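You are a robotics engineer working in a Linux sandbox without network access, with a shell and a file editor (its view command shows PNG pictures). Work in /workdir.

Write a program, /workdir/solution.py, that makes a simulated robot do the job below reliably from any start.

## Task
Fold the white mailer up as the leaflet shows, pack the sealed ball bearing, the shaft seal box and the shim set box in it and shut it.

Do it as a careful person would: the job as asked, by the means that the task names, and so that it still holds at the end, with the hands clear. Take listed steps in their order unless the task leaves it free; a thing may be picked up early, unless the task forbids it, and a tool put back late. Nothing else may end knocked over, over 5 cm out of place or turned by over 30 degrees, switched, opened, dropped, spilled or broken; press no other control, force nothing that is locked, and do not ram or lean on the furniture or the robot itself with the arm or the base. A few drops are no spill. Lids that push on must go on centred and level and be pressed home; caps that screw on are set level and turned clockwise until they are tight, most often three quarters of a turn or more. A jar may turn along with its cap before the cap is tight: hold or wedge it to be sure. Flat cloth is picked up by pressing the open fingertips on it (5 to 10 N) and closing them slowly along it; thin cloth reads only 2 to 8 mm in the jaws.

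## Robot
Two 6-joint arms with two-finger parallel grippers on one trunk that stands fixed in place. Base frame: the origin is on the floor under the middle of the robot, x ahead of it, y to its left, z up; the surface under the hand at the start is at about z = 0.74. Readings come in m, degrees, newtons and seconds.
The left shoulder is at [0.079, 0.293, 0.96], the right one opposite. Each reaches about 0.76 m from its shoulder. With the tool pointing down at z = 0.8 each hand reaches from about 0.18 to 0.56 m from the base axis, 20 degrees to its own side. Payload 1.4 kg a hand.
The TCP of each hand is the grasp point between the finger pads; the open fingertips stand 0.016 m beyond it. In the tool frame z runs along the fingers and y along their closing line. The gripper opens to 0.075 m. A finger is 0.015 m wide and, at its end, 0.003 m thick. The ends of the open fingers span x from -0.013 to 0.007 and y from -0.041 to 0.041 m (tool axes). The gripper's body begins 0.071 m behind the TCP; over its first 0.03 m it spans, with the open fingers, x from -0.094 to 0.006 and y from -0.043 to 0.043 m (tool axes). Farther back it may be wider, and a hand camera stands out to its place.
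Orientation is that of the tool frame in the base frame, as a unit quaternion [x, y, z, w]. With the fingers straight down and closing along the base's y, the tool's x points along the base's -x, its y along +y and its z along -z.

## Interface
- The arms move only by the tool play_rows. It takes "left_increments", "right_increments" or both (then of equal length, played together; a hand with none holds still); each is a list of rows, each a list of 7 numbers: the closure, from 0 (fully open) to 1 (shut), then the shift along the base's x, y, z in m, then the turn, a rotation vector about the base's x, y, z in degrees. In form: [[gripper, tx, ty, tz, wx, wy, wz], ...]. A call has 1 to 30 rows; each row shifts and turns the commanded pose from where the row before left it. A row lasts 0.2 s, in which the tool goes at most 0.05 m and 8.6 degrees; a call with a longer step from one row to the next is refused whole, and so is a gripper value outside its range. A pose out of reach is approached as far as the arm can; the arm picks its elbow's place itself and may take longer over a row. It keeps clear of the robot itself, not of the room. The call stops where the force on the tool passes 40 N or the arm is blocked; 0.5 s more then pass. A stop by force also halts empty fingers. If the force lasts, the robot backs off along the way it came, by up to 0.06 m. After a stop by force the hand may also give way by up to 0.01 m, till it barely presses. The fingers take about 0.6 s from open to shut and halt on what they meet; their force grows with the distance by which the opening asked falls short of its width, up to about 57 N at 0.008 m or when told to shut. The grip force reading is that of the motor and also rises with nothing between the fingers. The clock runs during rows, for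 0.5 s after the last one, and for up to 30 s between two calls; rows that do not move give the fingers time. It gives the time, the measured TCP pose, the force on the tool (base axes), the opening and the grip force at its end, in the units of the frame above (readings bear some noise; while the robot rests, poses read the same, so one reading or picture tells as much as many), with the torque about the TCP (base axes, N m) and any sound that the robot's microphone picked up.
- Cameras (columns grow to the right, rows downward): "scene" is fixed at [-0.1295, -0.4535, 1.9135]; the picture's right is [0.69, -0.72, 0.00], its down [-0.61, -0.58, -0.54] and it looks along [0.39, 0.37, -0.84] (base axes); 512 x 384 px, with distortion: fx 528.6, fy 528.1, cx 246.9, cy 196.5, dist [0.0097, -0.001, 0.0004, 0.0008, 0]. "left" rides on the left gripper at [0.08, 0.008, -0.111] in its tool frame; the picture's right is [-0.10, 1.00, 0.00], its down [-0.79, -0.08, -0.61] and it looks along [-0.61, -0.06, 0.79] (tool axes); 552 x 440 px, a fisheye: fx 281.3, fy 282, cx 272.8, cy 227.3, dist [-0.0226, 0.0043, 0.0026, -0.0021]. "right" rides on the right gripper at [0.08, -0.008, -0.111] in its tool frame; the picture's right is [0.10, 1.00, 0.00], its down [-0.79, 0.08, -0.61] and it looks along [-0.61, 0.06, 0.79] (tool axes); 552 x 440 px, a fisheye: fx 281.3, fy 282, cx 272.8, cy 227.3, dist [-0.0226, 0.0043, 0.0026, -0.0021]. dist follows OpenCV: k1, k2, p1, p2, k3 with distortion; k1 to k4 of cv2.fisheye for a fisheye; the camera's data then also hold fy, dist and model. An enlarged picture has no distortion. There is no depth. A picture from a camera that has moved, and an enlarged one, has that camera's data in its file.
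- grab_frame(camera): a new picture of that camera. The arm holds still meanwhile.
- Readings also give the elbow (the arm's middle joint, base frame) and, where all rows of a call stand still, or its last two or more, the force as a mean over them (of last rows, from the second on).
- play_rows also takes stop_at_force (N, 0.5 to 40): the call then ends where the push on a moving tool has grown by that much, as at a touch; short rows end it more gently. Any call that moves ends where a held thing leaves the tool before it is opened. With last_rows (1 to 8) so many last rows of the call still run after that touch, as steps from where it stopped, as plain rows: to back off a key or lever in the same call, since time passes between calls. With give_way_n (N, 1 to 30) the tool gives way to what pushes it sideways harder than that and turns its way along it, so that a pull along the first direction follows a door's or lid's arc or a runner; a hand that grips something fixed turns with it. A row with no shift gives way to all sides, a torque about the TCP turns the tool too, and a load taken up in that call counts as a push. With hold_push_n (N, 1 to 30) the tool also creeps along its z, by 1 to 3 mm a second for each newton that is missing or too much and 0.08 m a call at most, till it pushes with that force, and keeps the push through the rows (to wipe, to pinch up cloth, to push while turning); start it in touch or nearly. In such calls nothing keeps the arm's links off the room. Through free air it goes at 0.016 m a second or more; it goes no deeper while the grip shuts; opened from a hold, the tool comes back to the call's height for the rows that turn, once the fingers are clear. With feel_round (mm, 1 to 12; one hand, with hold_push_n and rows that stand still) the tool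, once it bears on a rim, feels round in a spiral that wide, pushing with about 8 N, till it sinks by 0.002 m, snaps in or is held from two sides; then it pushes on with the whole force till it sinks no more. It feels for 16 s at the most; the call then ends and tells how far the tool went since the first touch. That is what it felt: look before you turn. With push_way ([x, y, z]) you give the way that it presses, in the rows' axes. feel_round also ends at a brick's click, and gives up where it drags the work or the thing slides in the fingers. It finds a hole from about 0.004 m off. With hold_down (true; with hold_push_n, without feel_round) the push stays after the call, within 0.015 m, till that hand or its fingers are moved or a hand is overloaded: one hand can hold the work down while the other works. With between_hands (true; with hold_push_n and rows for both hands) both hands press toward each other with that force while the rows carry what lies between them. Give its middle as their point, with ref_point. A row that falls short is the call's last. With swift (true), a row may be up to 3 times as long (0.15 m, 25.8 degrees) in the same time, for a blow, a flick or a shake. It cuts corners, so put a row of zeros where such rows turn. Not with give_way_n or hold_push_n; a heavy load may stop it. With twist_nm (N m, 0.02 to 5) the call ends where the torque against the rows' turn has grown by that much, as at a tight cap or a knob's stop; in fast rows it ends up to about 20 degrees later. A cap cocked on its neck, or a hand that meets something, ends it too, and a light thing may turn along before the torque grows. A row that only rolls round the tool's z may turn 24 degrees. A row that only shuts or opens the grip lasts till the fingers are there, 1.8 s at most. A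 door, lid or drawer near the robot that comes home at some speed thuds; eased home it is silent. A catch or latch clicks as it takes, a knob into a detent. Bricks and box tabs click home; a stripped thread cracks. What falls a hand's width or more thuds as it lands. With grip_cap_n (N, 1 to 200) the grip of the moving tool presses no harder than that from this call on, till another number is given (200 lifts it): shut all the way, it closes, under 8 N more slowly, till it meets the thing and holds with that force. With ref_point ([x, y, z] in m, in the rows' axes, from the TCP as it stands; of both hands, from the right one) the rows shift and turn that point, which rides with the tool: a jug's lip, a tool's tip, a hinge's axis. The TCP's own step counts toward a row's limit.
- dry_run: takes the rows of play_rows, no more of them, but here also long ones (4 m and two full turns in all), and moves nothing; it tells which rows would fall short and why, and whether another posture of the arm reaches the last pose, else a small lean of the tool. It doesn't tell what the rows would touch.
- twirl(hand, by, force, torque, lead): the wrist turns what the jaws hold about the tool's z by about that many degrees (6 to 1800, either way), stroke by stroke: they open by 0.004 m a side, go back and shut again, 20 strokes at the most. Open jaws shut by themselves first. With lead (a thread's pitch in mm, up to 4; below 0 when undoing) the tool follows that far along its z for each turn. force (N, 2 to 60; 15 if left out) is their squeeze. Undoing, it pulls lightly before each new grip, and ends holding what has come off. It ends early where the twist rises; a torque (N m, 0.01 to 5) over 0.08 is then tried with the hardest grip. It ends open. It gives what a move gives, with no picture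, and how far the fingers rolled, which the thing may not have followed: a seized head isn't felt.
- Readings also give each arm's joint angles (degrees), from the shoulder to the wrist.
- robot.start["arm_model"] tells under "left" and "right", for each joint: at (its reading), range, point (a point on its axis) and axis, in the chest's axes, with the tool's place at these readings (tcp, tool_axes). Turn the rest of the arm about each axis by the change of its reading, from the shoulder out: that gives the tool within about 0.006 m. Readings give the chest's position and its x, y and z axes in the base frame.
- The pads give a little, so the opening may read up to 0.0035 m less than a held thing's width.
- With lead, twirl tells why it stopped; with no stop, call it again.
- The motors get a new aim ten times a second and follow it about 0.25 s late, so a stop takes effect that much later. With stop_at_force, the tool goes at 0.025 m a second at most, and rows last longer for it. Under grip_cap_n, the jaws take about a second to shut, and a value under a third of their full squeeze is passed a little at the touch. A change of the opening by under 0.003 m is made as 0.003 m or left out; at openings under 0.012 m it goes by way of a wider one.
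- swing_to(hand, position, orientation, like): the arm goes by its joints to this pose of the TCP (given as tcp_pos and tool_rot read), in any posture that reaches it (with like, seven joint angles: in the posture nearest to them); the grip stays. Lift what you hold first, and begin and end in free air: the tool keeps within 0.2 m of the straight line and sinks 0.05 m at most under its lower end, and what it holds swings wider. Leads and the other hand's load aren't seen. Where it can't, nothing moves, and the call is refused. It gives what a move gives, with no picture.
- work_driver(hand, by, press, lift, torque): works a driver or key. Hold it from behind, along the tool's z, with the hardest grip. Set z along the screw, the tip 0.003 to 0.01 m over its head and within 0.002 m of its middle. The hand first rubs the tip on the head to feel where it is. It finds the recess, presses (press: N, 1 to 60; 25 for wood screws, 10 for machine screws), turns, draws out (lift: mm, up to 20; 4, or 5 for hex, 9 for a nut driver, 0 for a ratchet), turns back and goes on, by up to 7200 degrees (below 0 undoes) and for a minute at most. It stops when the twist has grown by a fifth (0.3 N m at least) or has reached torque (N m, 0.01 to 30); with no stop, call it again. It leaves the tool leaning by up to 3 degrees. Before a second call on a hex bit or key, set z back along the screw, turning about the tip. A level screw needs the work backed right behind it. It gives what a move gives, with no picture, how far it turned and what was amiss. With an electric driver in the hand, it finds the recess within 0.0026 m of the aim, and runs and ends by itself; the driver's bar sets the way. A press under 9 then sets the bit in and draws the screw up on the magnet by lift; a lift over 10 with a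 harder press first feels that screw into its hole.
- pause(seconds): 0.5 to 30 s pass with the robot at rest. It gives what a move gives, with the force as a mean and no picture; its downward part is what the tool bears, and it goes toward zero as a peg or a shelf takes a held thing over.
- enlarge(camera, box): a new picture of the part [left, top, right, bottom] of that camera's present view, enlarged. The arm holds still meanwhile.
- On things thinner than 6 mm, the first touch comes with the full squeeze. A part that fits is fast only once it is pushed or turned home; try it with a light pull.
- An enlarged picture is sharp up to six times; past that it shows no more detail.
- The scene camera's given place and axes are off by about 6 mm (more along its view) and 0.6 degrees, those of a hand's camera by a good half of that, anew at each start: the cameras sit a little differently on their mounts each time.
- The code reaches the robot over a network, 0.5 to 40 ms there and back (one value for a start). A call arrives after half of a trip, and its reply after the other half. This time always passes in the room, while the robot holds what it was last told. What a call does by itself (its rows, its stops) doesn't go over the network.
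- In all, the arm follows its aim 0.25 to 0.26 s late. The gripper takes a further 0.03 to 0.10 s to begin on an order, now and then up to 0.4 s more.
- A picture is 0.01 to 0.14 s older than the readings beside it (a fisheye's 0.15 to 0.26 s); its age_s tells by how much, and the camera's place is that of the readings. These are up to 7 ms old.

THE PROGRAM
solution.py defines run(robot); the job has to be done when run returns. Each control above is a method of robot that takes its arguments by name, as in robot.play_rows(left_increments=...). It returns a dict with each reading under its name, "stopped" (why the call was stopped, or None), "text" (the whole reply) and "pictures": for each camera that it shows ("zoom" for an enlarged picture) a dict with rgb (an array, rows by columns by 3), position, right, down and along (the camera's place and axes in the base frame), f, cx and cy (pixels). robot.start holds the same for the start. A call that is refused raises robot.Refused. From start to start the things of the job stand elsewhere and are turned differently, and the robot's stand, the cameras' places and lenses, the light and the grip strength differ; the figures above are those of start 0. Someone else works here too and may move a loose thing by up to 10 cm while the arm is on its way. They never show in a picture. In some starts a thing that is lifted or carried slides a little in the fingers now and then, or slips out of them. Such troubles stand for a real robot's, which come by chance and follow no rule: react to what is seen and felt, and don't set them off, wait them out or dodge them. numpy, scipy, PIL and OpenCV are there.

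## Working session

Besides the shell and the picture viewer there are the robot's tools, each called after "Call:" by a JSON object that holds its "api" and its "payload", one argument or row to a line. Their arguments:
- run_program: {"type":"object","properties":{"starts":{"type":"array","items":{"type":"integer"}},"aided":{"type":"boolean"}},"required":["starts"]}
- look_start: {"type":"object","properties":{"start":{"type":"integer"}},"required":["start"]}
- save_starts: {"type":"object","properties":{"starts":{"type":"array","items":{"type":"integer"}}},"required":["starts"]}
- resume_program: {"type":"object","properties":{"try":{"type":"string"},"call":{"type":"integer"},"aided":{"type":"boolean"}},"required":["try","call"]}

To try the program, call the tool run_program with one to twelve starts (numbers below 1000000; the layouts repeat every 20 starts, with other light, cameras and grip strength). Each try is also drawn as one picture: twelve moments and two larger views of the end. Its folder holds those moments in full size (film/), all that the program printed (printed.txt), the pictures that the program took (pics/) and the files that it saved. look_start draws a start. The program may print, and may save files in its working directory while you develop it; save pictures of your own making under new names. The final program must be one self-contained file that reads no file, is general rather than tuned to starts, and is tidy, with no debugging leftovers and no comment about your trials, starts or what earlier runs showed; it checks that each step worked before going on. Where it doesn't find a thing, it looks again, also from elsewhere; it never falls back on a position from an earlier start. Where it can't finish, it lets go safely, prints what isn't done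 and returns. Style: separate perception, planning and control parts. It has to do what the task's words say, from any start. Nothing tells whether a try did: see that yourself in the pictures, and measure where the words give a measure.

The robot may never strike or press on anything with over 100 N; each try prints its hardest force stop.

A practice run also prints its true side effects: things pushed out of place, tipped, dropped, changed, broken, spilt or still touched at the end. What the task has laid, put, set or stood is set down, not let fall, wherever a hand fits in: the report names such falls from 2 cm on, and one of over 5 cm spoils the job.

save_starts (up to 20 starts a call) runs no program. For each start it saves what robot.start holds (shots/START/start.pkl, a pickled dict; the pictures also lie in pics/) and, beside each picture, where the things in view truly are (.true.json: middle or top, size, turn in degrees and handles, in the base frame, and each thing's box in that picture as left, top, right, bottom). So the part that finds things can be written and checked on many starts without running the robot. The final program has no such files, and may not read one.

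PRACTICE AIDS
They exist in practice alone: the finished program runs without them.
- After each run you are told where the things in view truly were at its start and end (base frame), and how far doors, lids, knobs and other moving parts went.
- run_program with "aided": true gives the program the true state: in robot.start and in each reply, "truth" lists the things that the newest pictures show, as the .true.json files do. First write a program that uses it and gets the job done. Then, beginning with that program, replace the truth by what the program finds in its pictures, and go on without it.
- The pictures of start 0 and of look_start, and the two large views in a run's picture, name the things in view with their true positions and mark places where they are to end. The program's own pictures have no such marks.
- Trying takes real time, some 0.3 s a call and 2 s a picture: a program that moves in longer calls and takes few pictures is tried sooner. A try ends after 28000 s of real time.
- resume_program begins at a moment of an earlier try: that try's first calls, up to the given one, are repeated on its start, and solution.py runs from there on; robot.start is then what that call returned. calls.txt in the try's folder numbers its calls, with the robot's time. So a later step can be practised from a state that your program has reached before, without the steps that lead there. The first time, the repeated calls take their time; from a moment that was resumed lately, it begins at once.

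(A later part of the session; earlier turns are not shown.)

```bash
cd /workdir && cat src/b_sight.py; cat lab.py; cat exp_plain.py; cat exp.py; cat stub.py build.sh
```

```text
# ======================================================================================
# Perception
# ======================================================================================


def camera_pose(picture):
    return pose(nearest_rotation(np.column_stack([picture[k] for k in ("right", "down", "along")])), picture["position"])


def white_of(picture):
    """The colour that white card has in a camera."""
    low = picture["rgb"].min(2)
    return np.median(picture["rgb"][low >= np.percentile(low, 90)], 0).astype(np.float32)


def read_at(image, pixels):
    flat = pixels.reshape(len(pixels), -1, 2).astype(np.float32)
    return cv2.remap(image, flat, None, cv2.INTER_LINEAR).reshape(pixels.shape[:-1])


class View:
    """A hand camera's picture, sorted into card, table and the brown of cut edges."""

    def __init__(self, picture, place, white):
        self.place = place
        self.focal = np.array([picture["f"], picture.get("fy", picture["f"])])
        self.centre = np.array([picture["cx"], picture["cy"]])
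        self.fisheye = picture["dist"] if picture.get("model") == "fisheye" else None
        self.colour = cv2.GaussianBlur(picture["rgb"].astype(np.float32), (0, 0), 0.7) / white
        red, green, blue = self.colour.transpose(2, 0, 1)
        high, low = self.colour.max(2), self.colour.min(2)
        self.light = (red + blue) / 2
        self.table = ((green - red > 0.07 * (green + red) + 0.01) & (green > blue)).astype(np.float32)
        self.card = ((high - low < 0.14 * high) & (low > 0.42)).astype(np.float32) * (1 - self.table)
        self.brown = cv2.morphologyEx(np.maximum(red - blue, 0) * (red > green), cv2.MORPH_TOPHAT, np.ones((13, 13)))
        self.near_brown = cv2.dilate((self.brown > 0.09).astype(np.float32), np.ones((5, 5)))

    def placed(self, place):
        view = copy.copy(self)
        view.place = place
        return view

    def tinted(self, name):
        """Where the picture has the colour of a part."""
        red, green, blue = self.colour.transpose(2, 0, 1) + 0.02
        return {"yellow": (green > 1.5 * blue) & (red > 1.05 * green) & (red < 1.7 * green),
                "purple": (red > 1.12 * green) & (blue > 1.12 * green) & (blue < 1.4 * red),
                "blue": (blue > 1.1 * green) & (blue > 1.12 * red)}[name].astype(np.uint8)

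    def project(self, points):
        """The pixels of points in the base frame."""
        x = apply(inverse(self.place), points)
        if self.fisheye is None:
            return x[..., :2] / np.maximum(x[..., 2:], 1e-3) * self.focal + self.centre
        radius = np.linalg.norm(x[..., :2], axis=-1, keepdims=True) + 1e-12
        angle = np.minimum(np.arctan2(radius, x[..., 2:]), 1.5)
        bent = angle * np.polyval([*self.fisheye[::-1], 1], angle ** 2)
        return x[..., :2] / radius * bent * self.focal + self.centre

    def from_above(self, image, xs, ys, z):
        """An image laid out on a level plane, with a row for each x and a column for each y."""
        grid = np.stack([*np.meshgrid(xs, ys, indexing="ij"), np.full((len(xs), len(ys)), z)], -1)
        return cv2.remap(image, self.project(grid).astype(np.float32), None, cv2.INTER_LINEAR)


class Outline:
    """Points along the edges of all panels, and which of them a camera sees."""

    NAMES = list(PANELS)
    CORNER = np.array([-140.0, -245.0])

    def __init__(self):
        self.labels = np.full((900, 980), 255, np.uint8)
        for index, panel in enumerate(PANELS.values()):
            cv2.fillPoly(self.labels, [((np.array(panel.outline) - self.CORNER)[:, ::-1] * 32).astype(np.int32)], index, shift=4)
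        samples = [sample for index in range(len(PANELS)) for sample in self.along(index)]
        self.panel, self.point, self.normal, self.cut = map(np.array, zip(*samples))

    def label(self, uv):
        cells = np.clip(np.nan_to_num((uv - self.CORNER) * 2 + 0.5), 0, np.array(self.labels.shape) - 1).astype(int)
        return self.labels[cells[..., 0], cells[..., 1]]

    def along(self, index):
        name = self.NAMES[index]
        corners = np.array(PANELS[name].outline)
        joined = [i for i, other in enumerate(self.NAMES) if name == PANELS[other].parent or other == PANELS[name].parent]
        sense = np.sign(cv2.contourArea(corners.astype(np.float32), True))
        for a, b in zip(corners, np.roll(corners, -1, 0)):
            count, normal = int(np.linalg.norm(b - a) / 4), unit([b[1] - a[1], a[0] - b[0]]) * sense
            for t in (np.arange(count) + 0.5) / count:
                u, v = point = a + t * (b - a)
                if abs(v) < 228 or not 17 < abs(u) < 47:
                    yield index, np.r_[point, CARD / 2] * MM, np.r_[normal, 0], self.label(point + normal) not in joined

    def poses(self, frame, angles):
        found = {None: frame}
        for name, panel in PANELS.items():
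            found[name] = found[panel.parent] @ hinge_pose(name, angles.get(name, 0))
        return np.array([found[name] for name in PANELS])

    def depth(self, poses, eye, points):
        """Where the lines from the eye to these points (at 1) first meet a panel."""
        nearest = np.full(len(points), np.inf)
        for index, place in enumerate(poses):
            start, rays = apply(inverse(place), eye) / MM, (points - eye) @ place[:3, :3] / MM
            t = (CARD * (start[2] > CARD / 2) - start[2]) / (rays[:, 2] + 1e-12)
            hit = (t > 0) & (self.label(start[:2] + t[:, None] * rays[:, :2]) == index)
            nearest = np.where(hit, np.minimum(nearest, t), nearest)
        return nearest

    def seen(self, view, frame, angles):
        """The visible cut edges and rims against the table, with their pixels and the way out of the panel."""
        poses, eye = self.poses(frame, angles), view.place[:3, 3]
        rots = poses[self.panel, :3, :3]
        middle = np.einsum("nij,nj->ni", rots, self.point) + poses[self.panel, :3, 3]
        normal, up = np.einsum("nij,nj->ni", rots, self.normal), rots[:, :, 2]
        rays = middle - eye
        pixel = np.linalg.norm(rays, axis=1) / view.focal[0]
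        rays /= np.linalg.norm(rays, axis=1, keepdims=True)
        side = np.cross(rays, np.cross(normal, up))
        length = np.linalg.norm(side, axis=1)
        side *= (np.sign((side * normal).sum(1)) / (length + 1e-9))[:, None]
        cut = self.cut & ((rays * normal).sum(1) < 0) & (CARD * MM * abs((side * up).sum(1)) > 1.3 * pixel)
        rise = np.where(cut, 0, -np.sign((rays * up).sum(1)) * CARD / 2 * MM)
        place, out = middle + rise[:, None] * up, np.maximum(3.5 * pixel, 3 * MM)[:, None] * side
        inside, outside, face = np.split(self.depth(poses, eye, np.vstack([place - out, place + out, middle + MM * normal])), 3)
        rim = np.isinf(outside) & (abs(inside - 1) < 0.08) & ((side * normal).sum(1) > 0.25)
        pixels = view.project(place)
        keep = np.where(cut, face > 0.99, rim) & (length > 0.35)
        keep &= ((pixels > 5) & (pixels < np.array(view.light.shape[::-1]) - 6)).all(1)
        along = view.project(place + MM * np.cross(normal, up)) - pixels
        way = along[:, ::-1] * [1, -1] / (np.linalg.norm(along, axis=1, keepdims=True) + 1e-9)
        way *= np.sign(((view.project(place + out) - pixels) * way).sum(1))[:, None]
        local = self.point + rise[:, None] * [0, 0, 1]
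        return Edges(*(part[keep] for part in (self.panel, local, cut, pixels, way)))


Edges = namedtuple("Edges", "panel point cut pixels way")
Fit = namedtuple("Fit", "frame angles views spread matched")
OUTLINE = Outline()


def match(view, edges, reach):
    """How far (pixels) along its way the picture has each edge, and whether it has it at all."""
    steps = np.arange(-reach - 3, reach + 3.1, 0.5)
    pixels = edges.pixels[:, None] + edges.way[:, None] * steps[:, None]
    beside = 1.5 * edges.way[:, None, ::-1] * [1, -1]
    light, card, table = (read_at(image, pixels) for image in (view.light, view.card, view.table))
    brown = sum(read_at(view.brown, pixels + k * beside) for k in (-1, 0, 1)) / 3
    rims = (light[:, 4:-8] - light[:, 8:-4]) * (card[:, :-12] > 0.5) * (table[:, 12:] > 0.5)
    cuts = (brown[:, 4:-8] + brown[:, 6:-6] + brown[:, 8:-4]) / 2
    answer, steps = np.where(edges.cut[:, None], cuts, rims), steps[6:-6]
    best = np.argmax(answer * (1 - 0.5 * abs(steps) / reach), 1)
    near = abs(steps - steps[best, None]) <= 2.5
    peak = (answer * near).max(1)
    weight = np.maximum(answer - 0.6 * peak[:, None], 0) * near + 1e-12
    return weight @ steps / weight.sum(1), (peak > 0.09) & (abs(steps[best]) < reach)


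def agreement(view, frame, angles):
    """For each panel, the number of its edge points that the picture bears out, less those that it denies."""
    edges = OUTLINE.seen(view, frame, angles)
    if not len(edges.panel):
        return np.zeros(len(PANELS))
    inside, outside = edges.pixels - 3 * edges.way, edges.pixels + 3 * edges.way
    rims = read_at(view.card, inside) * read_at(view.table, outside) - read_at(view.table, inside)
    brown = read_at(view.near_brown, edges.pixels)
    cuts = brown - 0.7 * (1 - brown) * (read_at(view.card, edges.pixels) + read_at(view.table, edges.pixels))
    return np.bincount(edges.panel, np.where(edges.cut, cuts, rims), len(PANELS))


def fit(views, frame, angles, doubts, loose=(20, 6), slack=(1.5, 0.3), reaches=(14, 9, 5, 3, 2)):
    """Fits the mailer's pose and fold angles to pictures.

    doubts says by how many degrees some angles may be off; loose, how far (mm, degrees) the mailer may have slid;
    slack, how far each camera may be from its known place."""
    names = list(doubts)
    prior = 1 / np.r_[loose[0], loose, list(doubts.values()), np.tile(np.repeat(slack, 3), len(views))] ** 2

    def state(x, index=None):
        own = np.zeros(6) if index is None else x[3 + len(names):].reshape(-1, 6)[index]
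        return (frame @ pose(rot_z(x[2]), [*x[:2] * MM, 0]) @ pose(exp_rot(np.radians(own[3:])), own[:3] * MM),
                {**angles, **{name: angles.get(name, 0) + change for name, change in zip(names, x[3:])}})

    def offsets(x, index, edges):
        poses = OUTLINE.poses(*state(x, index))[edges.panel]
        places = np.einsum("nij,nj->ni", poses[:, :3, :3], edges.point) + poses[:, :3, 3]
        return ((views[index].project(places) - edges.pixels) * edges.way).sum(1)

    x, information, matched = np.zeros(len(prior)), np.diag(prior), 0
    for reach in reaches:
        parts = []
        for index, view in enumerate(views):
            edges = OUTLINE.seen(view, *state(x, index))
            if len(edges.panel) >= 10:
                slopes = [offsets(x + 0.01 * step, index, edges) / 0.01 for step in np.eye(len(x))]
                parts.append((*match(view, edges, reach), np.column_stack(slopes)))
        if not parts:
            break
        shift, found, slopes = map(np.concatenate, zip(*parts))
        move = np.zeros(len(x))
        for width in (1, 0.5, 0.25, 0.25):
            weight = 0.3 * found / (1 + ((slopes @ move - shift) / (width * reach)) ** 2) ** 2
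            information = slopes.T @ (slopes * weight[:, None]) + np.diag(prior)
            move = np.linalg.solve(information, slopes.T @ (weight * shift) - prior * x)
        x, matched = x + move, int((found & (abs(slopes @ move - shift) < 1)).sum())
    frame_found, angles_found = state(x)
    aligned = [view.placed(frame_found @ inverse(state(x, index)[0]) @ view.place) for index, view in enumerate(views)]
    return Fit(frame_found, angles_found, aligned, np.sqrt(np.diag(np.linalg.inv(information))), matched)


def carried_by(name):
    """Which panels move when this one folds."""
    def hangs(other):
        return other is not None and (other == name or hangs(PANELS[other].parent))
    return np.array([hangs(other) for other in PANELS])


def support(found, changes, panels=slice(None)):
    """The number of edge points that speak for some panels, with some fold angles changed."""
    return sum(agreement(view, found.frame, {**found.angles, **changes})[panels].sum() for view in found.views)


def merit(found):
    """The share of the edges in view that the pictures bear out."""
    return support(found, {}) / (1 + sum(len(OUTLINE.seen(view, found.frame, found.angles).panel) for view in found.views))


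def read_mailer(views, frame, angles, expect):
    """Fits the mailer from the angles that a step should have left, and checks each of these against all others."""
    sprung = [name for name, angle in angles.items() if angle not in (0, 90)]
    doubts = {**dict.fromkeys(sprung, 3), **dict.fromkeys(expect, 8)}
    found = fit(views, frame, {**angles, **expect}, doubts)
    if support(found, angles) > support(found, {}) + 20:
        found = fit(views, frame, angles, doubts)
    for name, angle in expect.items():
        choices = [found.angles[name], *range(min(angle - 40, -15), max(angle + 40, 15), 3)]
        scores = [support(found, {name: choice}, carried_by(name)) for choice in choices]
        if max(scores) > scores[0] + 0.2 * abs(scores[0]) + 5:
            found = fit(views, found.frame, {**found.angles, name: choices[np.argmax(scores)]}, doubts)
    return found


def find_blank(view):
    """The pose of the flat blank that agrees best with a picture."""
    cell = 4
    xs, ys = np.arange(-200, 1000, cell) * MM, np.arange(-750, 750, cell) * MM
    ground = view.from_above(view.card - view.table, xs, ys, TABLE)
    span = np.arange(-330, 331, cell)
    grid, best = np.stack(np.meshgrid(span, span, indexing="ij"), -1), (-1, None)
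    for yaw in range(-90, 91, 3):
        shape = (OUTLINE.label(grid @ rot_z(yaw)[:2, :2]) < 255).astype(np.float32)
        shape = cv2.morphologyEx(shape, cv2.MORPH_CLOSE, np.ones((3, 3)))
        pattern = 2.5 * shape - 1.5 * cv2.dilate(shape, np.ones((13, 13)))
        scores = cv2.matchTemplate(ground, pattern.astype(np.float32), cv2.TM_CCORR) / abs(pattern).sum()
        row, column = np.unravel_index(scores.argmax(), scores.shape)
        if scores.max() > best[0]:
            best = scores.max(), pose(rot_z(yaw), [xs[row] + 330 * MM, ys[column] + 330 * MM, TABLE])
    return best[1]


def find_mailer(views, frame, angles):
    """The pose, up to 12 cm from this one, at which the partly folded mailer covers card and is ringed by table."""
    poses, shifts = OUTLINE.poses(frame, angles), np.arange(-120, 121, 8) * MM
    shifts = np.stack([*np.meshgrid(shifts, shifts), np.zeros((len(shifts),) * 2)], -1).reshape(-1, 1, 3)
    edge = np.einsum("nij,nj->ni", poses[OUTLINE.panel, :3, :3], OUTLINE.point - 8 * MM * OUTLINE.normal) + poses[OUTLINE.panel, :3, 3]
    ground = apply(frame, np.mgrid[-200:400:12, -300:301:12, :1].reshape(3, -1).T * MM)
    yaws, scores = np.arange(-36, 37, 4), 0
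    for view in views:
        hidden = np.isfinite(OUTLINE.depth(poses, view.place[:3, 3], ground)).reshape(50, -1).astype(np.uint8)
        ring = ground[(cv2.dilate(hidden, np.ones((5, 5))) > hidden).ravel()]
        for points, image in ((edge[::4], view.card - view.table), (ring, view.table - view.card)):
< truncated lines 275-302 >
...ort(sides)[::-1] * CELL + 0.1) / part.size[:2]
        score = np.minimum(ratios, 1 / ratios).prod() * cv2.contourArea(outline) / max(np.prod(sides), 1)
        if score > best[1]:
            place = XS[0] + row * CELL * MM, YS[0] + column * CELL * MM, floor
            best = pose(rot_z(90 * (sides[0] > sides[1]) - angle), place), score
    return best


def find_bearing(view, part, floor):
    """The pose of the bearing and how much (up to 1) of its blue seal shows as a ring."""
    plan = view.from_above(view.tinted(part.colour).astype(np.float32), XS, YS, floor + part.size[2] * MM)
    span = np.arange(-27, 28) * CELL
    radius = np.hypot(*np.meshgrid(span, span))
    ring, rest = abs(radius - 21.5) < 2, (radius < 13) | (abs(radius - 35) < 5)
    scores = cv2.filter2D(plan, -1, (ring / ring.sum() - 2 * rest / rest.sum()).astype(np.float32))
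    row, column = np.unravel_index(cv2.GaussianBlur(scores, (0, 0), 1).argmax(), scores.shape)
    return pose(place=[XS[row], YS[column], floor]), scores[row, column]


def find_part(view, part, floor=TABLE):
    return (find_bearing if part.colour == "blue" else find_carton)(view, part, floor)


def find_tip(view, near):
    """The pixel of a dark fingertip's apex against an even, lighter ground, or None."""
    left, top = np.round(near).astype(int) - [16, 16]
    patch = cv2.resize(view.colour[top:top + 36, left:left + 33, 1], None, fx=4, fy=4, interpolation=cv2.INTER_CUBIC)
    ground, finger = np.percentile(patch[:24], 20), np.percentile(patch, 2)
    labels = cv2.connectedComponents((patch < (ground + finger) / 2).astype(np.uint8))[1]
    if ground < 1.5 * finger or not labels[-1].any():
        return None
    rows, columns = np.nonzero(labels == np.bincount(labels[-1][labels[-1] > 0]).argmax())
    apex = np.array([columns[rows < rows.min() + 12].mean(), rows.min() - 0.5])
    above = patch[max(rows.min() - 24, 0):max(rows.min() - 8, 1), max(int(apex[0]) - 24, 0):int(apex[0]) + 24]
    slim = np.ptp(columns[rows < rows.min() + 24]) < 48
    return (apex - 1.5) / 4 + [left, top] if slim and rows.min() > 8 and abs(above / ground - 1).max() < 0.25 else None


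# A picture from a hand: the arm's joints and their sag, and the view placed in the tool's frame.
Shot = namedtuple("Shot", "hand q sag lens")
APEXES = np.array([(7, -39.3, 16), (7, 39.3, 16)]) * MM


def find_tips(lenses):
    """The pixels of both open fingertips, from several pictures of one camera."""
    found = [[find_tip(lens, near) for lens in lenses] for near in lenses[0].project(APEXES)]
    return np.array([np.median([tip for tip in tips if tip is not None] or [[np.nan] * 2], 0) for tips in found])


def calibrate(chains, sightings, frame):
    """The errors of both arms and the blank's pose that explain shots of the blank, and how far these scatter."""
    lenses = {hand: [shot.lens for shot, _ in sightings if shot.hand == hand] for hand in HANDS}
    tips = {hand: find_tips(lenses[hand]) for hand in HANDS}

    def state(x):
        errors = {hand: Errors(chains[hand], part * Errors.DOUBT) for hand, part in zip(HANDS, np.split(x[3:], 2))}
        return errors, pose(rot_z(heading(frame) + 5 * x[2]), [*frame[:2, 3] + 30 * MM * x[:2], TABLE])

    def misses(x):
        errors, place = state(x)
        found = [x]
        for shot, blank in sightings:
            felt = errors[shot.hand].true_pose(shot.q, shot.sag)
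            seen = place @ inverse(shot.lens.place @ errors[shot.hand].camera @ blank)
            found += [apply(felt - seen, np.array(TIP) * MM) / MM, log_rot(felt[:3, :3] @ seen[:3, :3].T) / np.radians(0.2)]
        for hand in HANDS:
            lens = lenses[hand][-1]
            found.append(np.nan_to_num(lens.placed(lens.place @ errors[hand].camera).project(APEXES) - tips[hand]).ravel() / 0.6)
        return np.concatenate(found)

    first = least_squares(misses, np.zeros(3 + 2 * len(Errors.DOUBT)), max_nfev=6)
    best = least_squares(misses, first.x, loss="soft_l1", f_scale=2, max_nfev=6)
    return *state(best.x), np.sqrt(np.mean(best.fun[len(best.x):] ** 2))
"""dev harness: loads src/ parts, adds truth-based eyes, logging, checkpoints"""
import sys,glob,pickle,os,time,copy,inspect
sys.path.insert(0,'/workdir')
for _f in sorted(glob.glob('/workdir/src/[a-z]_*.py')): exec(compile(open(_f).read(),_f,'exec'),globals())
import dev
np.set_printoptions(precision=0,suppress=True,linewidth=170,floatmode='fixed')
AB=lambda n:''.join(w[0] for w in n.split()).upper()
class Tap:
    """wraps the robot: counts calls, logs notes and pictures"""
    def __init__(s,robot,out=None):
        s.robot=robot; s.Refused=robot.Refused; s.start=dict(robot.start); s.n=0; s.log=[]; s.truth={}; s.sim=bool(robot.start.get('sim')); s.tag=''; s.last=s.start; s.probe=None
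        s.f=out or (sys.stdout if s.sim else open('log.txt','w')); s.resumed=s.start['time']>1 and not s.sim; s.seen={}; s.looks=[]
        s.upd(s.start)
    def p(s,*a): print(*a,file=s.f,flush=True)
    def upd(s,r):
        for t in r.get('truth') or []:
            n=t['name'].replace('white mailer ','').replace('tuck flap','tuck'); s.truth[n]=t
    def __getattr__(s,name):
        if name.startswith('__'): raise AttributeError(name)
        def call(**k):
            r=getattr(s.robot,name)(**k); s.n+=1; s.upd(r); lite={a:b for a,b in r.items() if a not in('pictures','truth')}
            if name in('grab_frame','enlarge'): s.log.append(('pic',k['camera'],dict(list(r['pictures'].values())[0]),r.get('truth'),s.last,s.tag))
            elif name!='dry_run':
                s.last=lite; s.log.append(('move',lite,name,s.tag,k,s.probe() if s.probe else None))
                note=[x for x in r['text'].split('\n') if x and not x.startswith(('left_','right_','chest','time')) and 'allow a turn' not in x and 'stops so far' not in x]
                if note or r['stopped']: s.p('  NOTE',s.n,str(note)[:200],[(a,b) for a,b in r.items() if not a.startswith(('left','right','chest','time','text','stopped','pictures','truth'))])
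            return r
        return call
    def angles(s,before=None):
        if 'white mailer' not in s.truth: return ''
        t=s.truth['white mailer']; now={AB(n):round(x['now']) for n,x in sorted(s.truth.items()) if 'now' in x}
        now['box']=f"{t['centre'][0]*1e3:.0f},{t['centre'][1]*1e3:.0f},{t['centre'][2]*1e3-741:.0f},y{(t['yaw']+270)%360-180:.0f},t{t['tilt']:.0f}"
        for n in ('sealed ball bearing','shaft seal box','shim set box'):
            if n in s.truth:
                p=apply(inverse(dev.box_frame(s.truth)),s.truth[n]['centre'])/MM
                if abs(p[0])<70 and abs(p[1])<100: now[n.split()[1]]=f"{p[0]:.0f},{p[1]:.0f},{p[2]:.0f}"
        old=before if before is not None else {}
        ch={k:v for k,v in now.items() if (v!=old.get(k) if isinstance(v,str) else abs(v-old.get(k,0))>1.5)}; old.update(ch)
        return ' '.join(f'{k}={v}' for k,v in ch.items())
    def save(s):
        if s.sim:
            ims=[]
            for l in s.log:
                if l[0]=='pic' and l[2]['rgb'] is not None: im=l[2]['rgb'].copy(); cv2.putText(im,l[5],(4,16),0,.5,(255,255,0),1); ims.append(im)
            if ims: dev.montage(ims[::max(1,-(-len(ims)//12))][-12:],4,'/workdir/tmp/a.png',.85)
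        else: pickle.dump((s.start,s.log),open('log.pkl','wb')); pickle.dump(s.looks,open('looks.pkl','wb'))
_jf=Arm.joints_for; WORST={}
def _jf2(s,*a):
    q,m=_jf(s,*a)
    if m>1.5e-3 and m>WORST.get(s.hand,(0,))[0]: WORST[s.hand]=(round(float(m),3),np.degrees(q).round().astype(int).tolist())
    return q,m
Arm.joints_for=_jf2
LASTFIT=[None]; _merit=merit
def merit(found):
    LASTFIT[0]=found; return _merit(found)
class Lab:
    """runs the steps of the Job with per-call logging and checkpoints"""
    def __init__(s,robot,out=None):
        s.tap=Tap(robot,out); s.arms=Arms(s.tap); s.done=[]; s.shown={}; s.watch=None
        s.no=int(os.getcwd().split('start')[-1].split('_')[0])
        s.eyes=Eyes(s.arms); s.job=Job(s.arms,s.eyes)
        if s.tap.resumed:
            c=pickle.load(open(s.nearest(s.tap.start),'rb')); s.restore(c); s.tap.upd(s.tap.start)
        s.tap.probe=lambda:{h:{k:copy.deepcopy(v) for k,v in s.arms.arm[h].__dict__.items() if k not in('chain','trail','errors')} for h in HANDS}
        play=s.arms.play; look=s.eyes.look; sight=s.eyes.sight; learn=s.eyes.learn
        def logged(rows,**k):
            ok=play(rows,**k); st=inspect.stack(0); fr=[f for f in st if f.filename.endswith(('_job.py','exp.py','solution.py'))]
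            if not any(f.function=='settle' for f in st[:3]): s.see(f'{fr[0].function}:{fr[0].lineno}'+''.join(f" x{f.frame.f_locals['effort']:.1f}{f.frame.f_locals['lead']:+.0f}" for f in st if f.function=='follow') if fr else '',list(rows),[f.function for f in fr])
            return ok
        def looked(*a,**k):
            t=time.process_time(); before=(s.eyes.frame,dict(s.eyes.angles),a,k); ok=look(*a,**k); f=LASTFIT[0]; T=s.tap.truth
            s.tap.looks.append((s.tap.n,before,[v.place for v in f.views],{h:s.arms.arm[h].errors for h in HANDS},dict(s.eyes.white)))
            d=inverse(dev.box_frame(T))@f.frame if 'white mailer' in T else np.eye(4)
            s.tap.p(f'  LOOK[{s.tap.n}] {ok} m{f.matched} q{merit(f):.2f} at {f.frame[0,3]*1e3:.0f},{f.frame[1,3]*1e3:.0f},y{heading(f.frame):.0f} off {d[0,3]*1e3:.0f},{d[1,3]*1e3:.0f},y{heading(d):.1f}',' '.join(f"{AB(n)}={x:.0f}/{T.get(n,{}).get('now',0):.0f}" for n,x in f.angles.items() if (T and abs(x-T.get(n,{}).get('now',0))>3) or (a and n in a[0])),f'{time.process_time()-t:.1f}s')
            return ok
        def sighted(part,views):
            ok=sight(part,views); caller=inspect.stack(0)[1].function
            if caller!='look':
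                P,sc=max((find_part(v,part) for v in views),key=lambda f:f[1]); t=s.tap.truth.get(part.name)
                s.tap.p(f'  SIGHT[{s.tap.n}] {caller} {part.colour} {sc:.2f}',*([P[:2,3]/MM,round(heading(P))] if P is not None else []),*(['truth',np.array(t['centre'])/MM,t['yaw']] if t else []))
            return ok
        def learned(sightings):
            ok=learn(sightings); f=s.eyes.frame
            s.tap.p(f'  LEARN[{s.tap.n}] {ok}',''.join('.x'[b is None] for _,b in sightings),*([f[:2,3]/MM,round(heading(f))] if f is not None else []),s.tap.angles(s.shown)); return ok
        s.arms.play=logged; s.eyes.look=looked; s.eyes.sight=sighted; s.eyes.learn=learned
    def key(s,r): return '%.1f_%d'%(r['time'],abs(round(1e3*(r['left_tcp_pos'][0]+3*r['right_tcp_pos'][1]))))
    def nearest(s,r):
        t,k=map(float,s.key(r).split('_')); far=lambda f:(lambda a:abs(float(a[1])-t)*10+abs(float(a[2])-k))(os.path.basename(f)[:-4].split('_'))
        return min(glob.glob(f'/workdir/ck/{s.no}_*_*.pkl'),key=lambda f:(round(far(f)/3),-os.path.getmtime(f)))
    def state(s): return dict(arms={h:{k:v for k,v in s.arms.arm[h].__dict__.items() if k!='chain'} for h in HANDS},done=list(s.done),truth=s.tap.truth,n=s.tap.n,reply=s.tap.last,clicks=s.arms.clicks,eyes={k:v for k,v in s.eyes.__dict__.items() if k not in('arms','look','sight','learn','last','views')})
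    def restore(s,c):
        for h in HANDS: s.arms.arm[h].__dict__.update(c['arms'][h])
        s.done=c['done']; s.tap.truth=c['truth']; s.tap.n=s.tap.start['n0']=c['n']; s.arms.reply=c['reply']; s.eyes.__dict__.update(c['eyes'])
    def see(s,tag,hands,fns):
        s.tap.tag=tag; a=s.arms; t=lambda P:apply(inverse(s.eyes.frame)@P,np.array(TIP)*MM)/MM; fn=fns[0] if fns else ''; moving=fn in('travel','let_go','hold','survey')
        if s.eyes.frame is None or (any(f in('survey','inspect','let_go','park') for f in fns[:2]) and not WORST): return
        if s.watch and not moving: s.tap.grab_frame(camera={'other':OTHER[hands[0]],'own':hands[0]}.get(s.watch,s.watch))
        i=lambda v:','.join(f'{x:.0f}' for x in v+.001)
        s.tap.p(f"[{s.tap.n}] {tag if not moving else fn} "+' '.join(f"{h[0]}({i(t(a.where(h)))}) e({i(t(a.where(h))-t(a.aim(h)))}) w{a.opening(h):.0f}" for h in hands)+' '+s.tap.angles(s.shown)+(f' REACH {WORST}' if WORST else ''))
        WORST.clear()
    def stage(s,name,fn):
        if name in s.done: return
        s.tap.p('--',name); fn(); s.done.append(name); s.tap.tag=name+' end'; os.makedirs('/workdir/ck',exist_ok=True)
        s.arms.wait(.5); pickle.dump(s.state(),open(f"/workdir/ck/{s.no}_{s.key(s.arms.reply)}.pkl",'wb'))
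        s.tap.p(f'== {name}: call {s.tap.n} t={s.arms.reply["time"]:.0f}',s.tap.angles())
from lab import *
import traceback
UPTO=None; WATCH={}
def run(robot):
    L=Lab(robot)
    try:
        if L.tap.resumed:
            for h in HANDS: L.arms.arm[h].lost=True; L.arms.resume(h)
        for n,f in L.job.steps():
            L.watch=WATCH.get(n); L.stage(n,f)
            if n==UPTO: return
        L.job.withdraw(); L.arms.wait(20); L.tap.grab_frame(camera='scene'); L.tap.p('== END',L.tap.angles())
    except (Trouble,robot.Refused) as e: L.tap.p('== TROUBLE',e); print('TROUBLE',e)
    except Exception: L.tap.p('== ERROR',traceback.format_exc()); print('ERROR')
    finally: L.tap.save()
from lab import *
import traceback
UPTO='fold the left wall'; WATCH={}
def run(robot):
    L=Lab(robot); see=L.see
    def fine(tag,hands,fns):
        if fns and fns[0] in('stroke',):
            L.tap.truth={k:v for k,v in L.tap.truth.items() if k=='white mailer'}
            for c in ('left','right','scene'): L.tap.grab_frame(camera=c)
            T=L.tap.truth; L.tap.p('    ',' '.join(f"{n}={x['now']:.1f}" for n,x in sorted((AB(n),x) for n,x in T.items() if 'now' in x) if n in('BW','FW','LOW','LWT','LIW','LBE','LFE','RBE')),'grip',L.arms.reply['left_grasp_force'],'w',L.arms.opening('left'),'roll %.1f'%np.degrees(np.arctan2(*(inverse(L.eyes.frame)@L.arms.where('left'))[1:3,2]*[1,-1])))
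            L.shown={k:v for k,v in L.shown.items()}; L.tap.angles(L.shown)
        see(tag,hands,fns)
    L.see=fine
    td=L.job.turn_down
    count=[0]
    def once(hand,sink,home):
        count[0]+=1
        if count[0]==1:
            st=L.job.stroke; L.job.stroke=lambda *a:False
            ok=td(hand,sink,home[:-2]); del L.job.stroke
        else: ok=td(hand,sink,home)
        L.tap.p('turn_down',ok)
        if count[0]==3: raise Trouble('stop')
        return ok
    L.job.turn_down=once
    try:
        if L.tap.resumed:
            for h in HANDS: L.arms.arm[h].lost=True; L.arms.resume(h)
        for n,f in L.job.steps():
            L.watch=WATCH.get(n); L.stage(n,f)
            if n==UPTO: return
    except (Trouble,robot.Refused) as e: L.tap.p('== TROUBLE',e); print('TROUBLE',e)
    except Exception: L.tap.p('== ERROR',traceback.format_exc()); print('ERROR')
    finally: L.tap.save()
import sys; sys.path.insert(0,'/workdir'); from exp import run
#!/bin/sh
# builds the single file from src/
cd /workdir && cat src/[a-z]_*.py > "${1:-solution.py}" && python3 -m py_compile "${1:-solution.py}" && wc -l "${1:-solution.py}"
```

```bash
cd /workdir && diff src_057/f_job.py src/f_job.py; diff src_057/c_plan.py src/c_plan.py; sed -n 272,305p src/b_sight.py; ls runs | tail -30
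```

```text
309c309,310
<         self.repeat(partial(self.roll_side, hand), 80, hand + " inner wall")
---
>         clicks = self.arms.clicks
>         self.until(lambda: self.arms.clicks > clicks, partial(self.roll_side, hand), f"the {hand} wall would not lock")
320c321
<         pry = self.station(hand).side_roll()[0]
---
>         pry = self.station(hand).side_lift()
329c330,331
<         self.until(lambda: spot(names[-1], self.eyes.angles, 0, SIGN[hand] * 228.9)[2] > 20, partial(self.lift_side, hand),
---
>         sprung = self.eyes.angles[names[-1]] > 35
>         self.until(lambda: sprung or spot(names[-1], self.eyes.angles, 0, SIGN[hand] * 228.9)[2] > 20, partial(self.lift_side, hand),
331c333
<         _, under, rise, sink, home, out = self.station(hand).side_roll()
---
>         under, rise, sink, home = self.station(hand).side_roll(sprung)
339c341
<             self.arms.move({hand: self.relax(hand) + out})
---
>             self.arms.move({hand: [*self.relax(hand), Way(gap=28, rows=2), self.station(hand).astride_side(85)]})
358c360
<             for squeeze in (7.5, 10, 6, 13):
---
>             for squeeze in (7.5, 7.5, 10, 6, 12):
368,371c370,372
<         rise, shut, down = self.station(hand).side_lock(squeeze)
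<         self.arms.move({hand: self.relax(hand) + rise})
<         self.arms.move({hand: shut}, grip_cap_n=squeeze)
<         return 7 < self.arms.opening(hand) < 12.5 and self.arms.move({hand: down})
---
>         up, down = self.station(hand).side_stroke(squeeze)
>         self.arms.move({hand: up})
>         return self.arms.move({hand: down}, grip_cap_n=squeeze) and 6 < self.arms.opening(hand) < 14
37a38,43
> def rolled(outer, turn):
>     """The angles of the right side's creases when they have that turn in all."""
>     top = ramp(turn - outer, (0, 0), (100, 80), (160, 90))
>     return {"right outer wall": outer, "right wall top": top, "right inner wall": turn - outer - top}
> 
> 
195,199c201
<     def side_roll(self):
<         def bent(outer, turn):
<             top = ramp(turn - outer, (0, 0), (100, 80), (160, 90))
<             return {"right outer wall": outer, "right wall top": top, "right inner wall": turn - outer - top}
< 
---
>     def side_lift(self):
201c203
<             return spot("right inner wall", bent(0.35 * turn, turn), 0, -228.9, 0)
---
>             return spot("right inner wall", rolled(0.35 * turn, turn), 0, -228.9, 0)
203,225c205
<         def way(turn, **options):
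<             angles = bent(ramp(turn, (25, 6), (47, 14), (75, 33), (125, 82), (145, 90)), turn)
<             depth = ramp(turn, (65, 40), (110, 43), (135, 44), (180, 44), (245, 55), (270, 52))
<             tip = spot("right inner wall", angles, -8, -168 - depth, 0)
<             if turn < 65:
<                 tip = spot("right inner wall", angles, -8, -228.9, 0) + 21 * (cosd(65) * V - sind(65) * Z)
<             out = ramp(turn, (150, 45), (180, 40), (215, 15), (248, -5), (270, 0))
<             span = (tip[1] + 99.6) / cosd(out) + 55 * sind(max(0, -out))
<             gap = ramp(turn, (70, 0), (135, 74), (168, 74), (180, min(74, span)))
<             across = np.array([0, sind(turn), cosd(turn)])
<             push = ramp(turn, (25, 1), (115, 1.3), (135, 3)) * across if turn < 180 else -3 * Z
<             return self.way(tool(0, out, 8), tip, (1, gap / 2, 16), gap=gap, push=push, **options)
< 
<         low = tool(0, 45, 8)
<         under = [self.way(low, [-8, -250, 24], gap=0), self.way(low, [-8, -236, 9], step=8), self.way(low, [-8, -219, 9], step=8)]
<         return (self.pry(tool(0, 10, 8), 56, edge, V, 180, 75, 5), under, [way(t) for t in spaced(20, 167, 7)],
<                 [way(t) for t in spaced(167, 240, 7)], [way(t) for t in spaced(240, 270, 4)],
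<                 [Way(gap=28, rows=2), self.way(tool(0, 0, 8), [-8, -95, 85])])
< 
<     def side_lock(self, squeeze):
<         """The jaws hold the double wall shut and stroke it downward, so that its tabs drop into their slots."""
<         def way(z, **options):
<             return self.way(tool(0, 0, 8), [-8, -95, z], **options)
---
>         return self.pry(tool(0, 10, 8), 56, edge, V, 180, 75, 5)
227,228c207,243
<         return ([Way(gap=22, rows=2), way(24, step=6), Way(rows=2)], [Way(gap=0), Way(rows=7)],
<                 [way(21, push=-1.4 * squeeze * Z, rows=4), way(11, push=-1.4 * squeeze * Z, rows=5)])
---
>     def on_side(self, turn):
>         """The inner fingertip on the inner wall, when the side's three creases have that turn in all."""
>         angles = rolled(ramp(turn, (25, 6), (47, 14), (75, 33), (125, 82), (145, 90)), turn)
>         depth = ramp(turn, (65, 40), (110, 43), (135, 44), (180, 44), (245, 55), (270, 52))
>         tip = spot("right inner wall", angles, -8, -168 - depth, 0)
>         if turn < 65:
>             tip = spot("right inner wall", angles, -8, -228.9, 0) + 21 * (cosd(65) * V - sind(65) * Z)
>         out = ramp(turn, (150, 45), (180, 40), (215, 15), (248, -5), (270, 0))
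>         span = (tip[1] + 99.6) / cosd(out) + 55 * sind(max(0, -out))
>         gap = ramp(turn, (70, 0), (135, 74), (168, 74), (180, min(74, span)))
>         across = np.array([0, sind(turn), cosd(turn)])
>         push = ramp(turn, (25, 1), (115, 1.3), (135, 3)) * across if turn < 180 else -3 * Z
>         return self.way(tool(0, out, 8), tip, (1, gap / 2, 16), gap=gap, push=push)
> 
>     def side_roll(self, sprung):
>         """The ways under the side, those that raise it, that turn its inner wall down, and that close it.
> 
>         A side that has sprung back is raised by the outer finger, as its inner wall is bent over already."""
>         def low(v, z, gap=0, **options):
>             return self.way(tool(0, 45, 8), [-8, v, z], (1, -gap / 2, 16), gap=gap, **options)
> 
>         if sprung:
>             over, under = 195, [low(-172, 66, 74), low(-138, 32, 74, step=8)]
>             rise = [*(low(v, 31, 74, push=4 * V) for v in spaced(-138, -100, 5)), self.on_side(over)._replace(rows=6)]
>         else:
>             over, under = 167, [low(-250, 24), low(-236, 9, step=8), low(-219, 9, step=8)]
>             rise = [*map(self.on_side, spaced(20, over, 7))]
>         return under, rise, [*map(self.on_side, spaced(over, 240, 7))], [*map(self.on_side, spaced(240, 270, 4))]
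> 
>     def astride_side(self, z, **options):
>         return self.way(tool(0, 0, 8), [-8, -95, z], **options)
> 
>     def side_stroke(self, squeeze):
>         """The jaws let the double wall open and shut it again, and drag it down all the while: so its tabs find their slots."""
>         way = self.astride_side
>         return ([way(10, push=-10 * Z, rows=3), Way(gap=25, rows=3), way(8, load=NO_LOAD, rows=2), way(36, step=8), Way(rows=2)],
>                 [way(35, gap=0), way(24, push=-squeeze * Z, rows=9), way(12, push=-2.2 * squeeze * Z, rows=6)])
        hidden = np.isfinite(OUTLINE.depth(poses, view.place[:3, 3], ground)).reshape(50, -1).astype(np.uint8)
        ring = ground[(cv2.dilate(hidden, np.ones((5, 5))) > hidden).ravel()]
        for points, image in ((edge[::4], view.card - view.table), (ring, view.table - view.card)):
            turned = [apply(frame @ pose(rot_z(yaw)) @ inverse(frame), points) for yaw in yaws]
            scores = scores + np.array([read_at(image, view.project(part + shifts)).mean(1) for part in turned])
    yaw, shift = np.unravel_index(scores.argmax(), scores.shape)
    return pose(place=shifts[shift, 0]) @ frame @ pose(rot_z(yaws[yaw]))


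PLOT = 5
GROUND = np.moveaxis(np.mgrid[100:800:PLOT, -650:650:PLOT], 0, -1)


def bare_table(views):
    """The plots of the ground that at least two pictures show as table."""
    return sum(view.from_above(view.table, GROUND[:, 0, 0] * MM, GROUND[0, :, 1] * MM, TABLE) for view in views) > 1.5


CELL = 1.5
XS, YS = np.arange(100, 800, CELL) * MM, np.arange(-650, 650, CELL) * MM


def find_carton(view, part, floor):
    """The pose of a small carton and how well (up to 1) its outline fits. What its foot and its top share is its plan."""
    mask = view.tinted(part.colour)
    cv2.drawContours(mask, cv2.findContours(mask, cv2.RETR_EXTERNAL, cv2.CHAIN_APPROX_SIMPLE)[0], -1, 1, -1)
    plan = np.minimum(*(view.from_above(mask.astype(np.float32), XS, YS, floor + z * MM) for z in (0, part.size[2])))
    best = None, 0
    for outline in cv2.findContours((plan > 0.5).astype(np.uint8), cv2.RETR_EXTERNAL, cv2.CHAIN_APPROX_SIMPLE)[0]:
        (column, row), sides, angle = cv2.minAreaRect(outline)
        ratios = (np.sort(sides)[::-1] * CELL + 0.1) / part.size[:2]
        score = np.minimum(ratios, 1 / ratios).prod() * cv2.contourArea(outline) / max(np.prod(sides), 1)
        if score > best[1]:
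            place = XS[0] + row * CELL * MM, YS[0] + column * CELL * MM, floor
053_start0
053_start16
053_start18
053_start5
054_start13
054_start14
054_start16
054_start3
054_start5
054_start7
055_start13
055_start14
055_start3
055_start7
056_start101
056_start102
057_start24
057_start26
057_start28
057_start29
057_start30
057_start31
057_start32
057_start34
057_start35
057_start37
057_start39
057_start40
058_start34
059_start34
```

```bash
cd /workdir && cat tmp/f.sh; cat tmp/st.py; python3 tmp/st.py 057 2>&1 | head -80
```

```text
sed -e 's/ b|i_[a-z ]*:[0-9]*//g' -e 's/ \(ball\|seal\|set\)=[-0-9,]*//g' | cut -c1-${1:-200}
import re,glob,sys
for d in sorted(sum((glob.glob(f'/workdir/runs/{r}_start*') for r in sys.argv[1:]),[])):
    try: L=open(d+'/log.txt').read().split('\n')
    except Exception: continue
    st={}; out=[]; prev=None; side=None
    for l in L:
        for k,v in re.findall(r'\b([LR](?:IW|WT|OW)|BW|FW)=(-?\d+)(?![/\d])',l): st[k]=int(v)
        m=re.match(r'\[\d+\] (\w+):(\d+).*? ([lr])\((-?\d+),(-?\d+),(-?\d+)\) e\(.*?\) w(\d+)',l)
        if 'click' in l and 'NOTE' in l and out: out[-1]+=' CLICK'*l.split('[(')[0].count('click') if 0 else ' *'
        if l.startswith('-- fold the') and 'wall' in l and ('left' in l or 'right' in l): out.append(d.split('start')[1]+l[12]+':'); n=0
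        if m and m[1]=='stroke':
            S=m[3].upper(); n+=1
            if n%3==1: out[-1]+=f" | {st[S+'WT']},{st[S+'IW']}"
            if n%3==2: out[-1]+=f" w{m[7]} v{abs(int(m[5]))} z{m[6]}"
            if n%3==0: out[-1]+=f">{m[6]} w{m[7]} {st[S+'WT']},{st[S+'IW']}"
    print('\n'.join(out))
24l: | 70,107 w10 v94 z25>13 w10 72,108 | 72,106 w9 v96 z24 *>16 w10 81,100
24r: | 78,102 w9 v95 z24>22 w9 78,102 | 78,100 w9 v94 z25 *>22 w9 80,100
26l: *
26r: | 69,110 w9 v94 z26>22 w9 75,106 | 75,103 w9 v95 z25 *>9 w9 81,100
28l: | 69,98 w9 v96 z24>18 w9 69,111 | 66,100 w9 v96 z25>21 w9 69,111 | 66,100 w9 v96 z26>23 w9 69,111 | 65,100 w9 v96 z28>13 w10 69,111 *
28r: * | 81,99 w9 v95 z21>7 w10 81,99

30l: *
30r: | 70,108 w9 v96 z25 *>4 w10 81,100
31l: | 76,103 w10 v95 z23>10 w10 79,103 | 79,100 w9 v95 z23>19 w9 79,100 | 79,100 * w9 v95 z26>21 w10 79,100
31r: | 74,106 w9 v93 z27>24 w9 74,106 | 74,106 w9 v93 z27>26 w9 76,104 | 76,104 w9 v92 z29 *>27 w9 80,100
32l: | 76,103 w10 v94 z24 *>7 w10 81,99
32r: *
34l: | 70,109 w8 v94 z27>25 w8 68,112 | 68,98 w9 v96 z27>26 w9 70,111 | 70,93 w13 v93 z27
35l: | 76,104 w10 v95 z23 *>8 w10 81,100
35r: *
37l: | 70,110 w9 v94 z25 *>8 w10 80,100
37r: *
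39l: *
39r: *
40l: *
40r: *
```

```bash
cd /workdir && cat runs/059_start34/log.txt | sh tmp/f.sh 170 | tail -75
```

```text
[231] turn_down:359 x1.0+0 l(-8,76,24) e(-0,-2,-1) w45 LIW=71 LWT=69 box=376,-5,1,y-2,t1
[232] turn_down:359 x1.0+0 l(-9,80,14) e(-1,-2,-4) w36 LFE=89 LIW=83 LOW=88 LWT=72 box=376,-6,1,y-2,t1
[233] turn_down:359 l(-10,88,9) e(-2,-5,-3) w17 LIW=100 box=376,-7,1,y-1,t1
[234] turn_down:364 r(8,-100,84) e(2,2,1) w24 box=374,-5,0,y-1,t0
turn_down False
[235] drop_card:68 l(-19,85,88) e(3,-3,1) w75 LBE=83 LFE=84 LIW=56 LOW=52 LWT=41 box=371,-13,0,y1,t0
  LOOK[238] True m380 q0.45 at 364,-12,y1 off -7,1,y-0.3 LOW=49/52 LWT=45/41 LIW=56/56 1.7s
[239] travel r(-3,-38,18) e(-3,2,1) w0 l(-13,146,92) e(-2,0,-0) w75 BW=76
[243] hold r(-1,-38,7) e(-1,2,1) w0 
[244] roll_side:335 l(-12,113,58) e(-1,1,-0) w75 LIW=58
[245] roll_side:336 x1.0+0 l(-12,88,63) e(-0,-10,6) w75 LFE=86 LIW=56 LOW=69
[246] roll_side:336 x0.7-2 l(-11,80,62) e(1,-5,5) w75 FW=83 LBE=86 LFE=88 LOW=79
[247] roll_side:336 x0.6-3 l(-6,73,41) e(1,0,-2) w60 LBE=88 LIW=68 LOW=85 LWT=44
[249] travel r(36,-101,91) e(2,-0,2) w26 
[253] turn_down:357 r(25,-99,48) e(-3,-1,4) w2 LIW=72 LOW=79 LWT=47 RBE=81 box=375,-13,3,y-2,t2
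[254] turn_down:359 x1.0+0 l(-6,75,30) e(1,-0,-1) w51 FW=85 LIW=93 LOW=84 LWT=39 box=375,-14,2,y-2,t2
[255] turn_down:359 x1.0-0 l(-5,78,25) e(3,-1,3) w39 LBE=90 LIW=113 LOW=88 LWT=32 box=375,-14,3,y-2,t2
[256] turn_down:359 x1.1+1 l(-7,80,13) e(0,-2,-5) w37 LIW=103 LWT=50 box=375,-14,3,y-1,t2
[257] turn_down:359 l(-12,94,7) e(-4,-1,-5) w9 LFE=90 LIW=117 LOW=90 LWT=62 RBE=84 box=374,-13,4,y0,t3
     BW=91.4 FW=85.0 LBE=89.5 LFE=89.3 LIW=100.6 LOW=88.4 LWT=56.9 RBE=82.6 grip 1.1 w 25.4 roll -1.0
[261] stroke:371 l(-6,91,36) e(2,-4,-0) w25 
     BW=91.4 FW=84.9 LBE=89.8 LFE=89.8 LIW=115.6 LOW=90.2 LWT=64.2 RBE=82.2 grip 20.5 w 9.0 roll -0.9
[265] stroke:372 l(-7,93,25) e(1,-2,13) w9 
     BW=91.4 FW=84.9 LBE=89.5 LFE=89.4 LIW=102.5 LOW=88.6 LWT=57.5 RBE=81.4 grip 1.3 w 25.1 roll -0.4
[269] stroke:371 l(-8,94,34) e(-0,-1,-2) w25 
     BW=91.3 FW=84.8 LBE=89.7 LFE=89.7 LIW=112.5 LOW=90.1 LWT=67.4 RBE=81.0 grip 10.8 w 10.5 roll 0.6
[273] stroke:372 l(-12,97,5) e(-4,2,-7) w10 
     BW=91.4 FW=84.8 LBE=89.5 LFE=89.4 LIW=103.0 LOW=88.7 LWT=57.5 RBE=79.9 grip 1.0 w 25.1 roll -0.1
[277] stroke:371 l(-8,96,34) e(-0,1,-2) w25 
     BW=91.4 FW=84.8 LBE=89.8 LFE=89.8 LIW=114.9 LOW=90.2 LWT=64.9 RBE=80.2 grip 35.4 w 9.0 roll 0.5
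[281] stroke:372 l(-16,100,20) e(-8,5,8) w9 
     BW=91.4 FW=84.8 LBE=89.5 LFE=89.4 LIW=103.7 LOW=88.9 LWT=59.1 RBE=76.8 grip 1.0 w 25.1 roll -0.4
[285] stroke:371 l(-10,96,33) e(-2,1,-3) w25 
     BW=85.0 FW=84.7 LBE=89.7 LFE=89.7 LIW=114.2 LOW=90.1 LWT=65.6 RBE=77.8 grip 7.8 w 11.5 roll 0.6
[289] stroke:372 l(-16,101,5) e(-8,6,-7) w12 
     BW=91.4 FW=84.7 LBE=89.5 LFE=89.4 LIW=104.5 LOW=88.9 LWT=58.7 RBE=75.4 grip 0.7 w 25.1 roll -0.7
[293] stroke:371 l(-8,94,34) e(-0,-1,-2) w25 
     BW=85.5 FW=84.7 LBE=89.6 LFE=89.6 LIW=110.5 LOW=90.0 LWT=69.6 RBE=76.6 grip 21.7 w 10.5 roll 0.2
[297] stroke:372 l(-17,99,11) e(-9,4,-1) w10 
[298] turn_down:364 r(10,-107,86) e(4,4,2) w24 LIW=108 LWT=72 box=397,-1,1,y-2,t0
turn_down False
[299] drop_card:68 l(-22,96,83) e(3,-3,1) w75 LBE=83 LFE=84 LIW=68 LOW=52 LWT=41 box=388,-4,8,y1,t7
  LOOK[302] True m373 q0.47 at 379,-2,y1 off -7,1,y-0.1 BW=70/86 L=-60/0 LOW=49/52 LWT=49/41 LIW=63/68 1.8s
[303] travel r(-1,-40,19) e(-1,0,1) w0 l(-14,147,93) e(-3,1,1) w75 BW=74 box=386,-3,0,y1,t0
[307] hold r(-2,-38,6) e(-2,2,1) w0 
[308] roll_side:335 l(-14,113,56) e(-2,1,-2) w75 
[309] roll_side:336 x1.0+0 l(-15,90,63) e(-3,-7,6) w75 FW=83 LOW=67
[310] roll_side:336 x0.8-2 l(-14,80,63) e(-2,-5,6) w75 LBE=86 LFE=88 LIW=66 LOW=80
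[311] roll_side:336 x0.7-2 l(-7,74,43) e(-0,1,1) w60 LBE=90 LIW=76 LOW=85 LWT=34
[313] travel r(36,-108,90) e(1,-1,1) w27 LBE=88 LIW=79
[317] turn_down:357 r(26,-105,47) e(-3,-3,3) w2 LOW=79 LWT=40 RBE=72 box=392,-3,2,y-4,t1
  NOTE 318 ['stopped in row 3 (left hand): the held thing left the tool; the commanded pose is now the measured one'] []
[319] turn_down:359 x1.0+0 l(-4,77,34) e(3,3,2) w50 FW=85 LIW=103 LOW=84 LWT=26 box=393,-4,1,y-5,t1
[319] turn_down:359 x1.0+0 l(-4,77,34) e(3,3,2) w50 
[320] turn_down:359 x1.1+0 l(-8,83,17) e(-0,3,-4) w40 LBE=90 LIW=106 LOW=88 LWT=46 box=393,-5,1,y-5,t1
[321] turn_down:359 x0.9-1 l(-8,83,15) e(-0,2,-4) w37 LWT=49
[322] turn_down:359 l(-14,95,4) e(-6,-0,-8) w11 LFE=90 LIW=118 LOW=90 LWT=62 box=392,-4,1,y-4,t0
  NOTE 323 ['stopped in row 2 (left hand): the held thing left the tool; the commanded pose is now the measured one'] []
     FW=85.1 LBE=89.5 LFE=89.4 LIW=104.5 LOW=88.8 LWT=57.3 RBE=68.8 grip 1.0 w 24.799999999999997 roll 0.4
[327] stroke:371 l(-8,97,31) e(0,2,-5) w25 
     FW=85.1 LFE=89.4 LIW=104.5 LOW=88.8 LWT=57.3 RBE=68.8 grip 1.0 w 24.799999999999997 roll 0.4
[330] stroke:371 l(-8,97,31) e(0,2,-5) w25 
     FW=85.0 LBE=89.7 LFE=89.7 LIW=113.3 LOW=90.1 LWT=66.6 RBE=68.5 grip 6.3 w 12.399999999999999 roll 1.6
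[334] stroke:372 l(-7,102,4) e(1,7,-8) w12 
     FW=85.0 LBE=89.5 LFE=89.4 LIW=103.9 LOW=88.7 LWT=57.0 RBE=66.4 grip 0.7 w 25.4 roll -0.4
[338] stroke:371 l(-9,96,32) e(-1,1,-4) w25 
     FW=85.0 LBE=89.8 LFE=89.9 LIW=117.5 LOW=90.3 LWT=62.2 RBE=67.4 grip 21.3 w 10.9 roll 0.0
[342] stroke:372 l(-13,99,24) e(-5,4,12) w11 
     FW=83.4 LBE=89.5 LFE=89.4 LIW=103.7 LOW=88.8 LWT=57.0 RBE=63.9 grip 1.3 w 24.799999999999997 roll -0.3
[346] stroke:371 l(-11,97,33) e(-3,2,-3) w25 
     BW=91.4 FW=82.5 LBE=89.7 LFE=89.8 LIW=114.8 LOW=90.1 LWT=64.6 RBE=63.1 grip 12.5 w 15.2 roll 1.1
[350] stroke:372 l(-7,100,5) e(1,5,-7) w15 
[351] turn_down:364 r(11,-116,86) e(3,2,3) w24 RBE=66 box=410,5,1,y-12,t0
turn_down False
== TROUBLE stop
```

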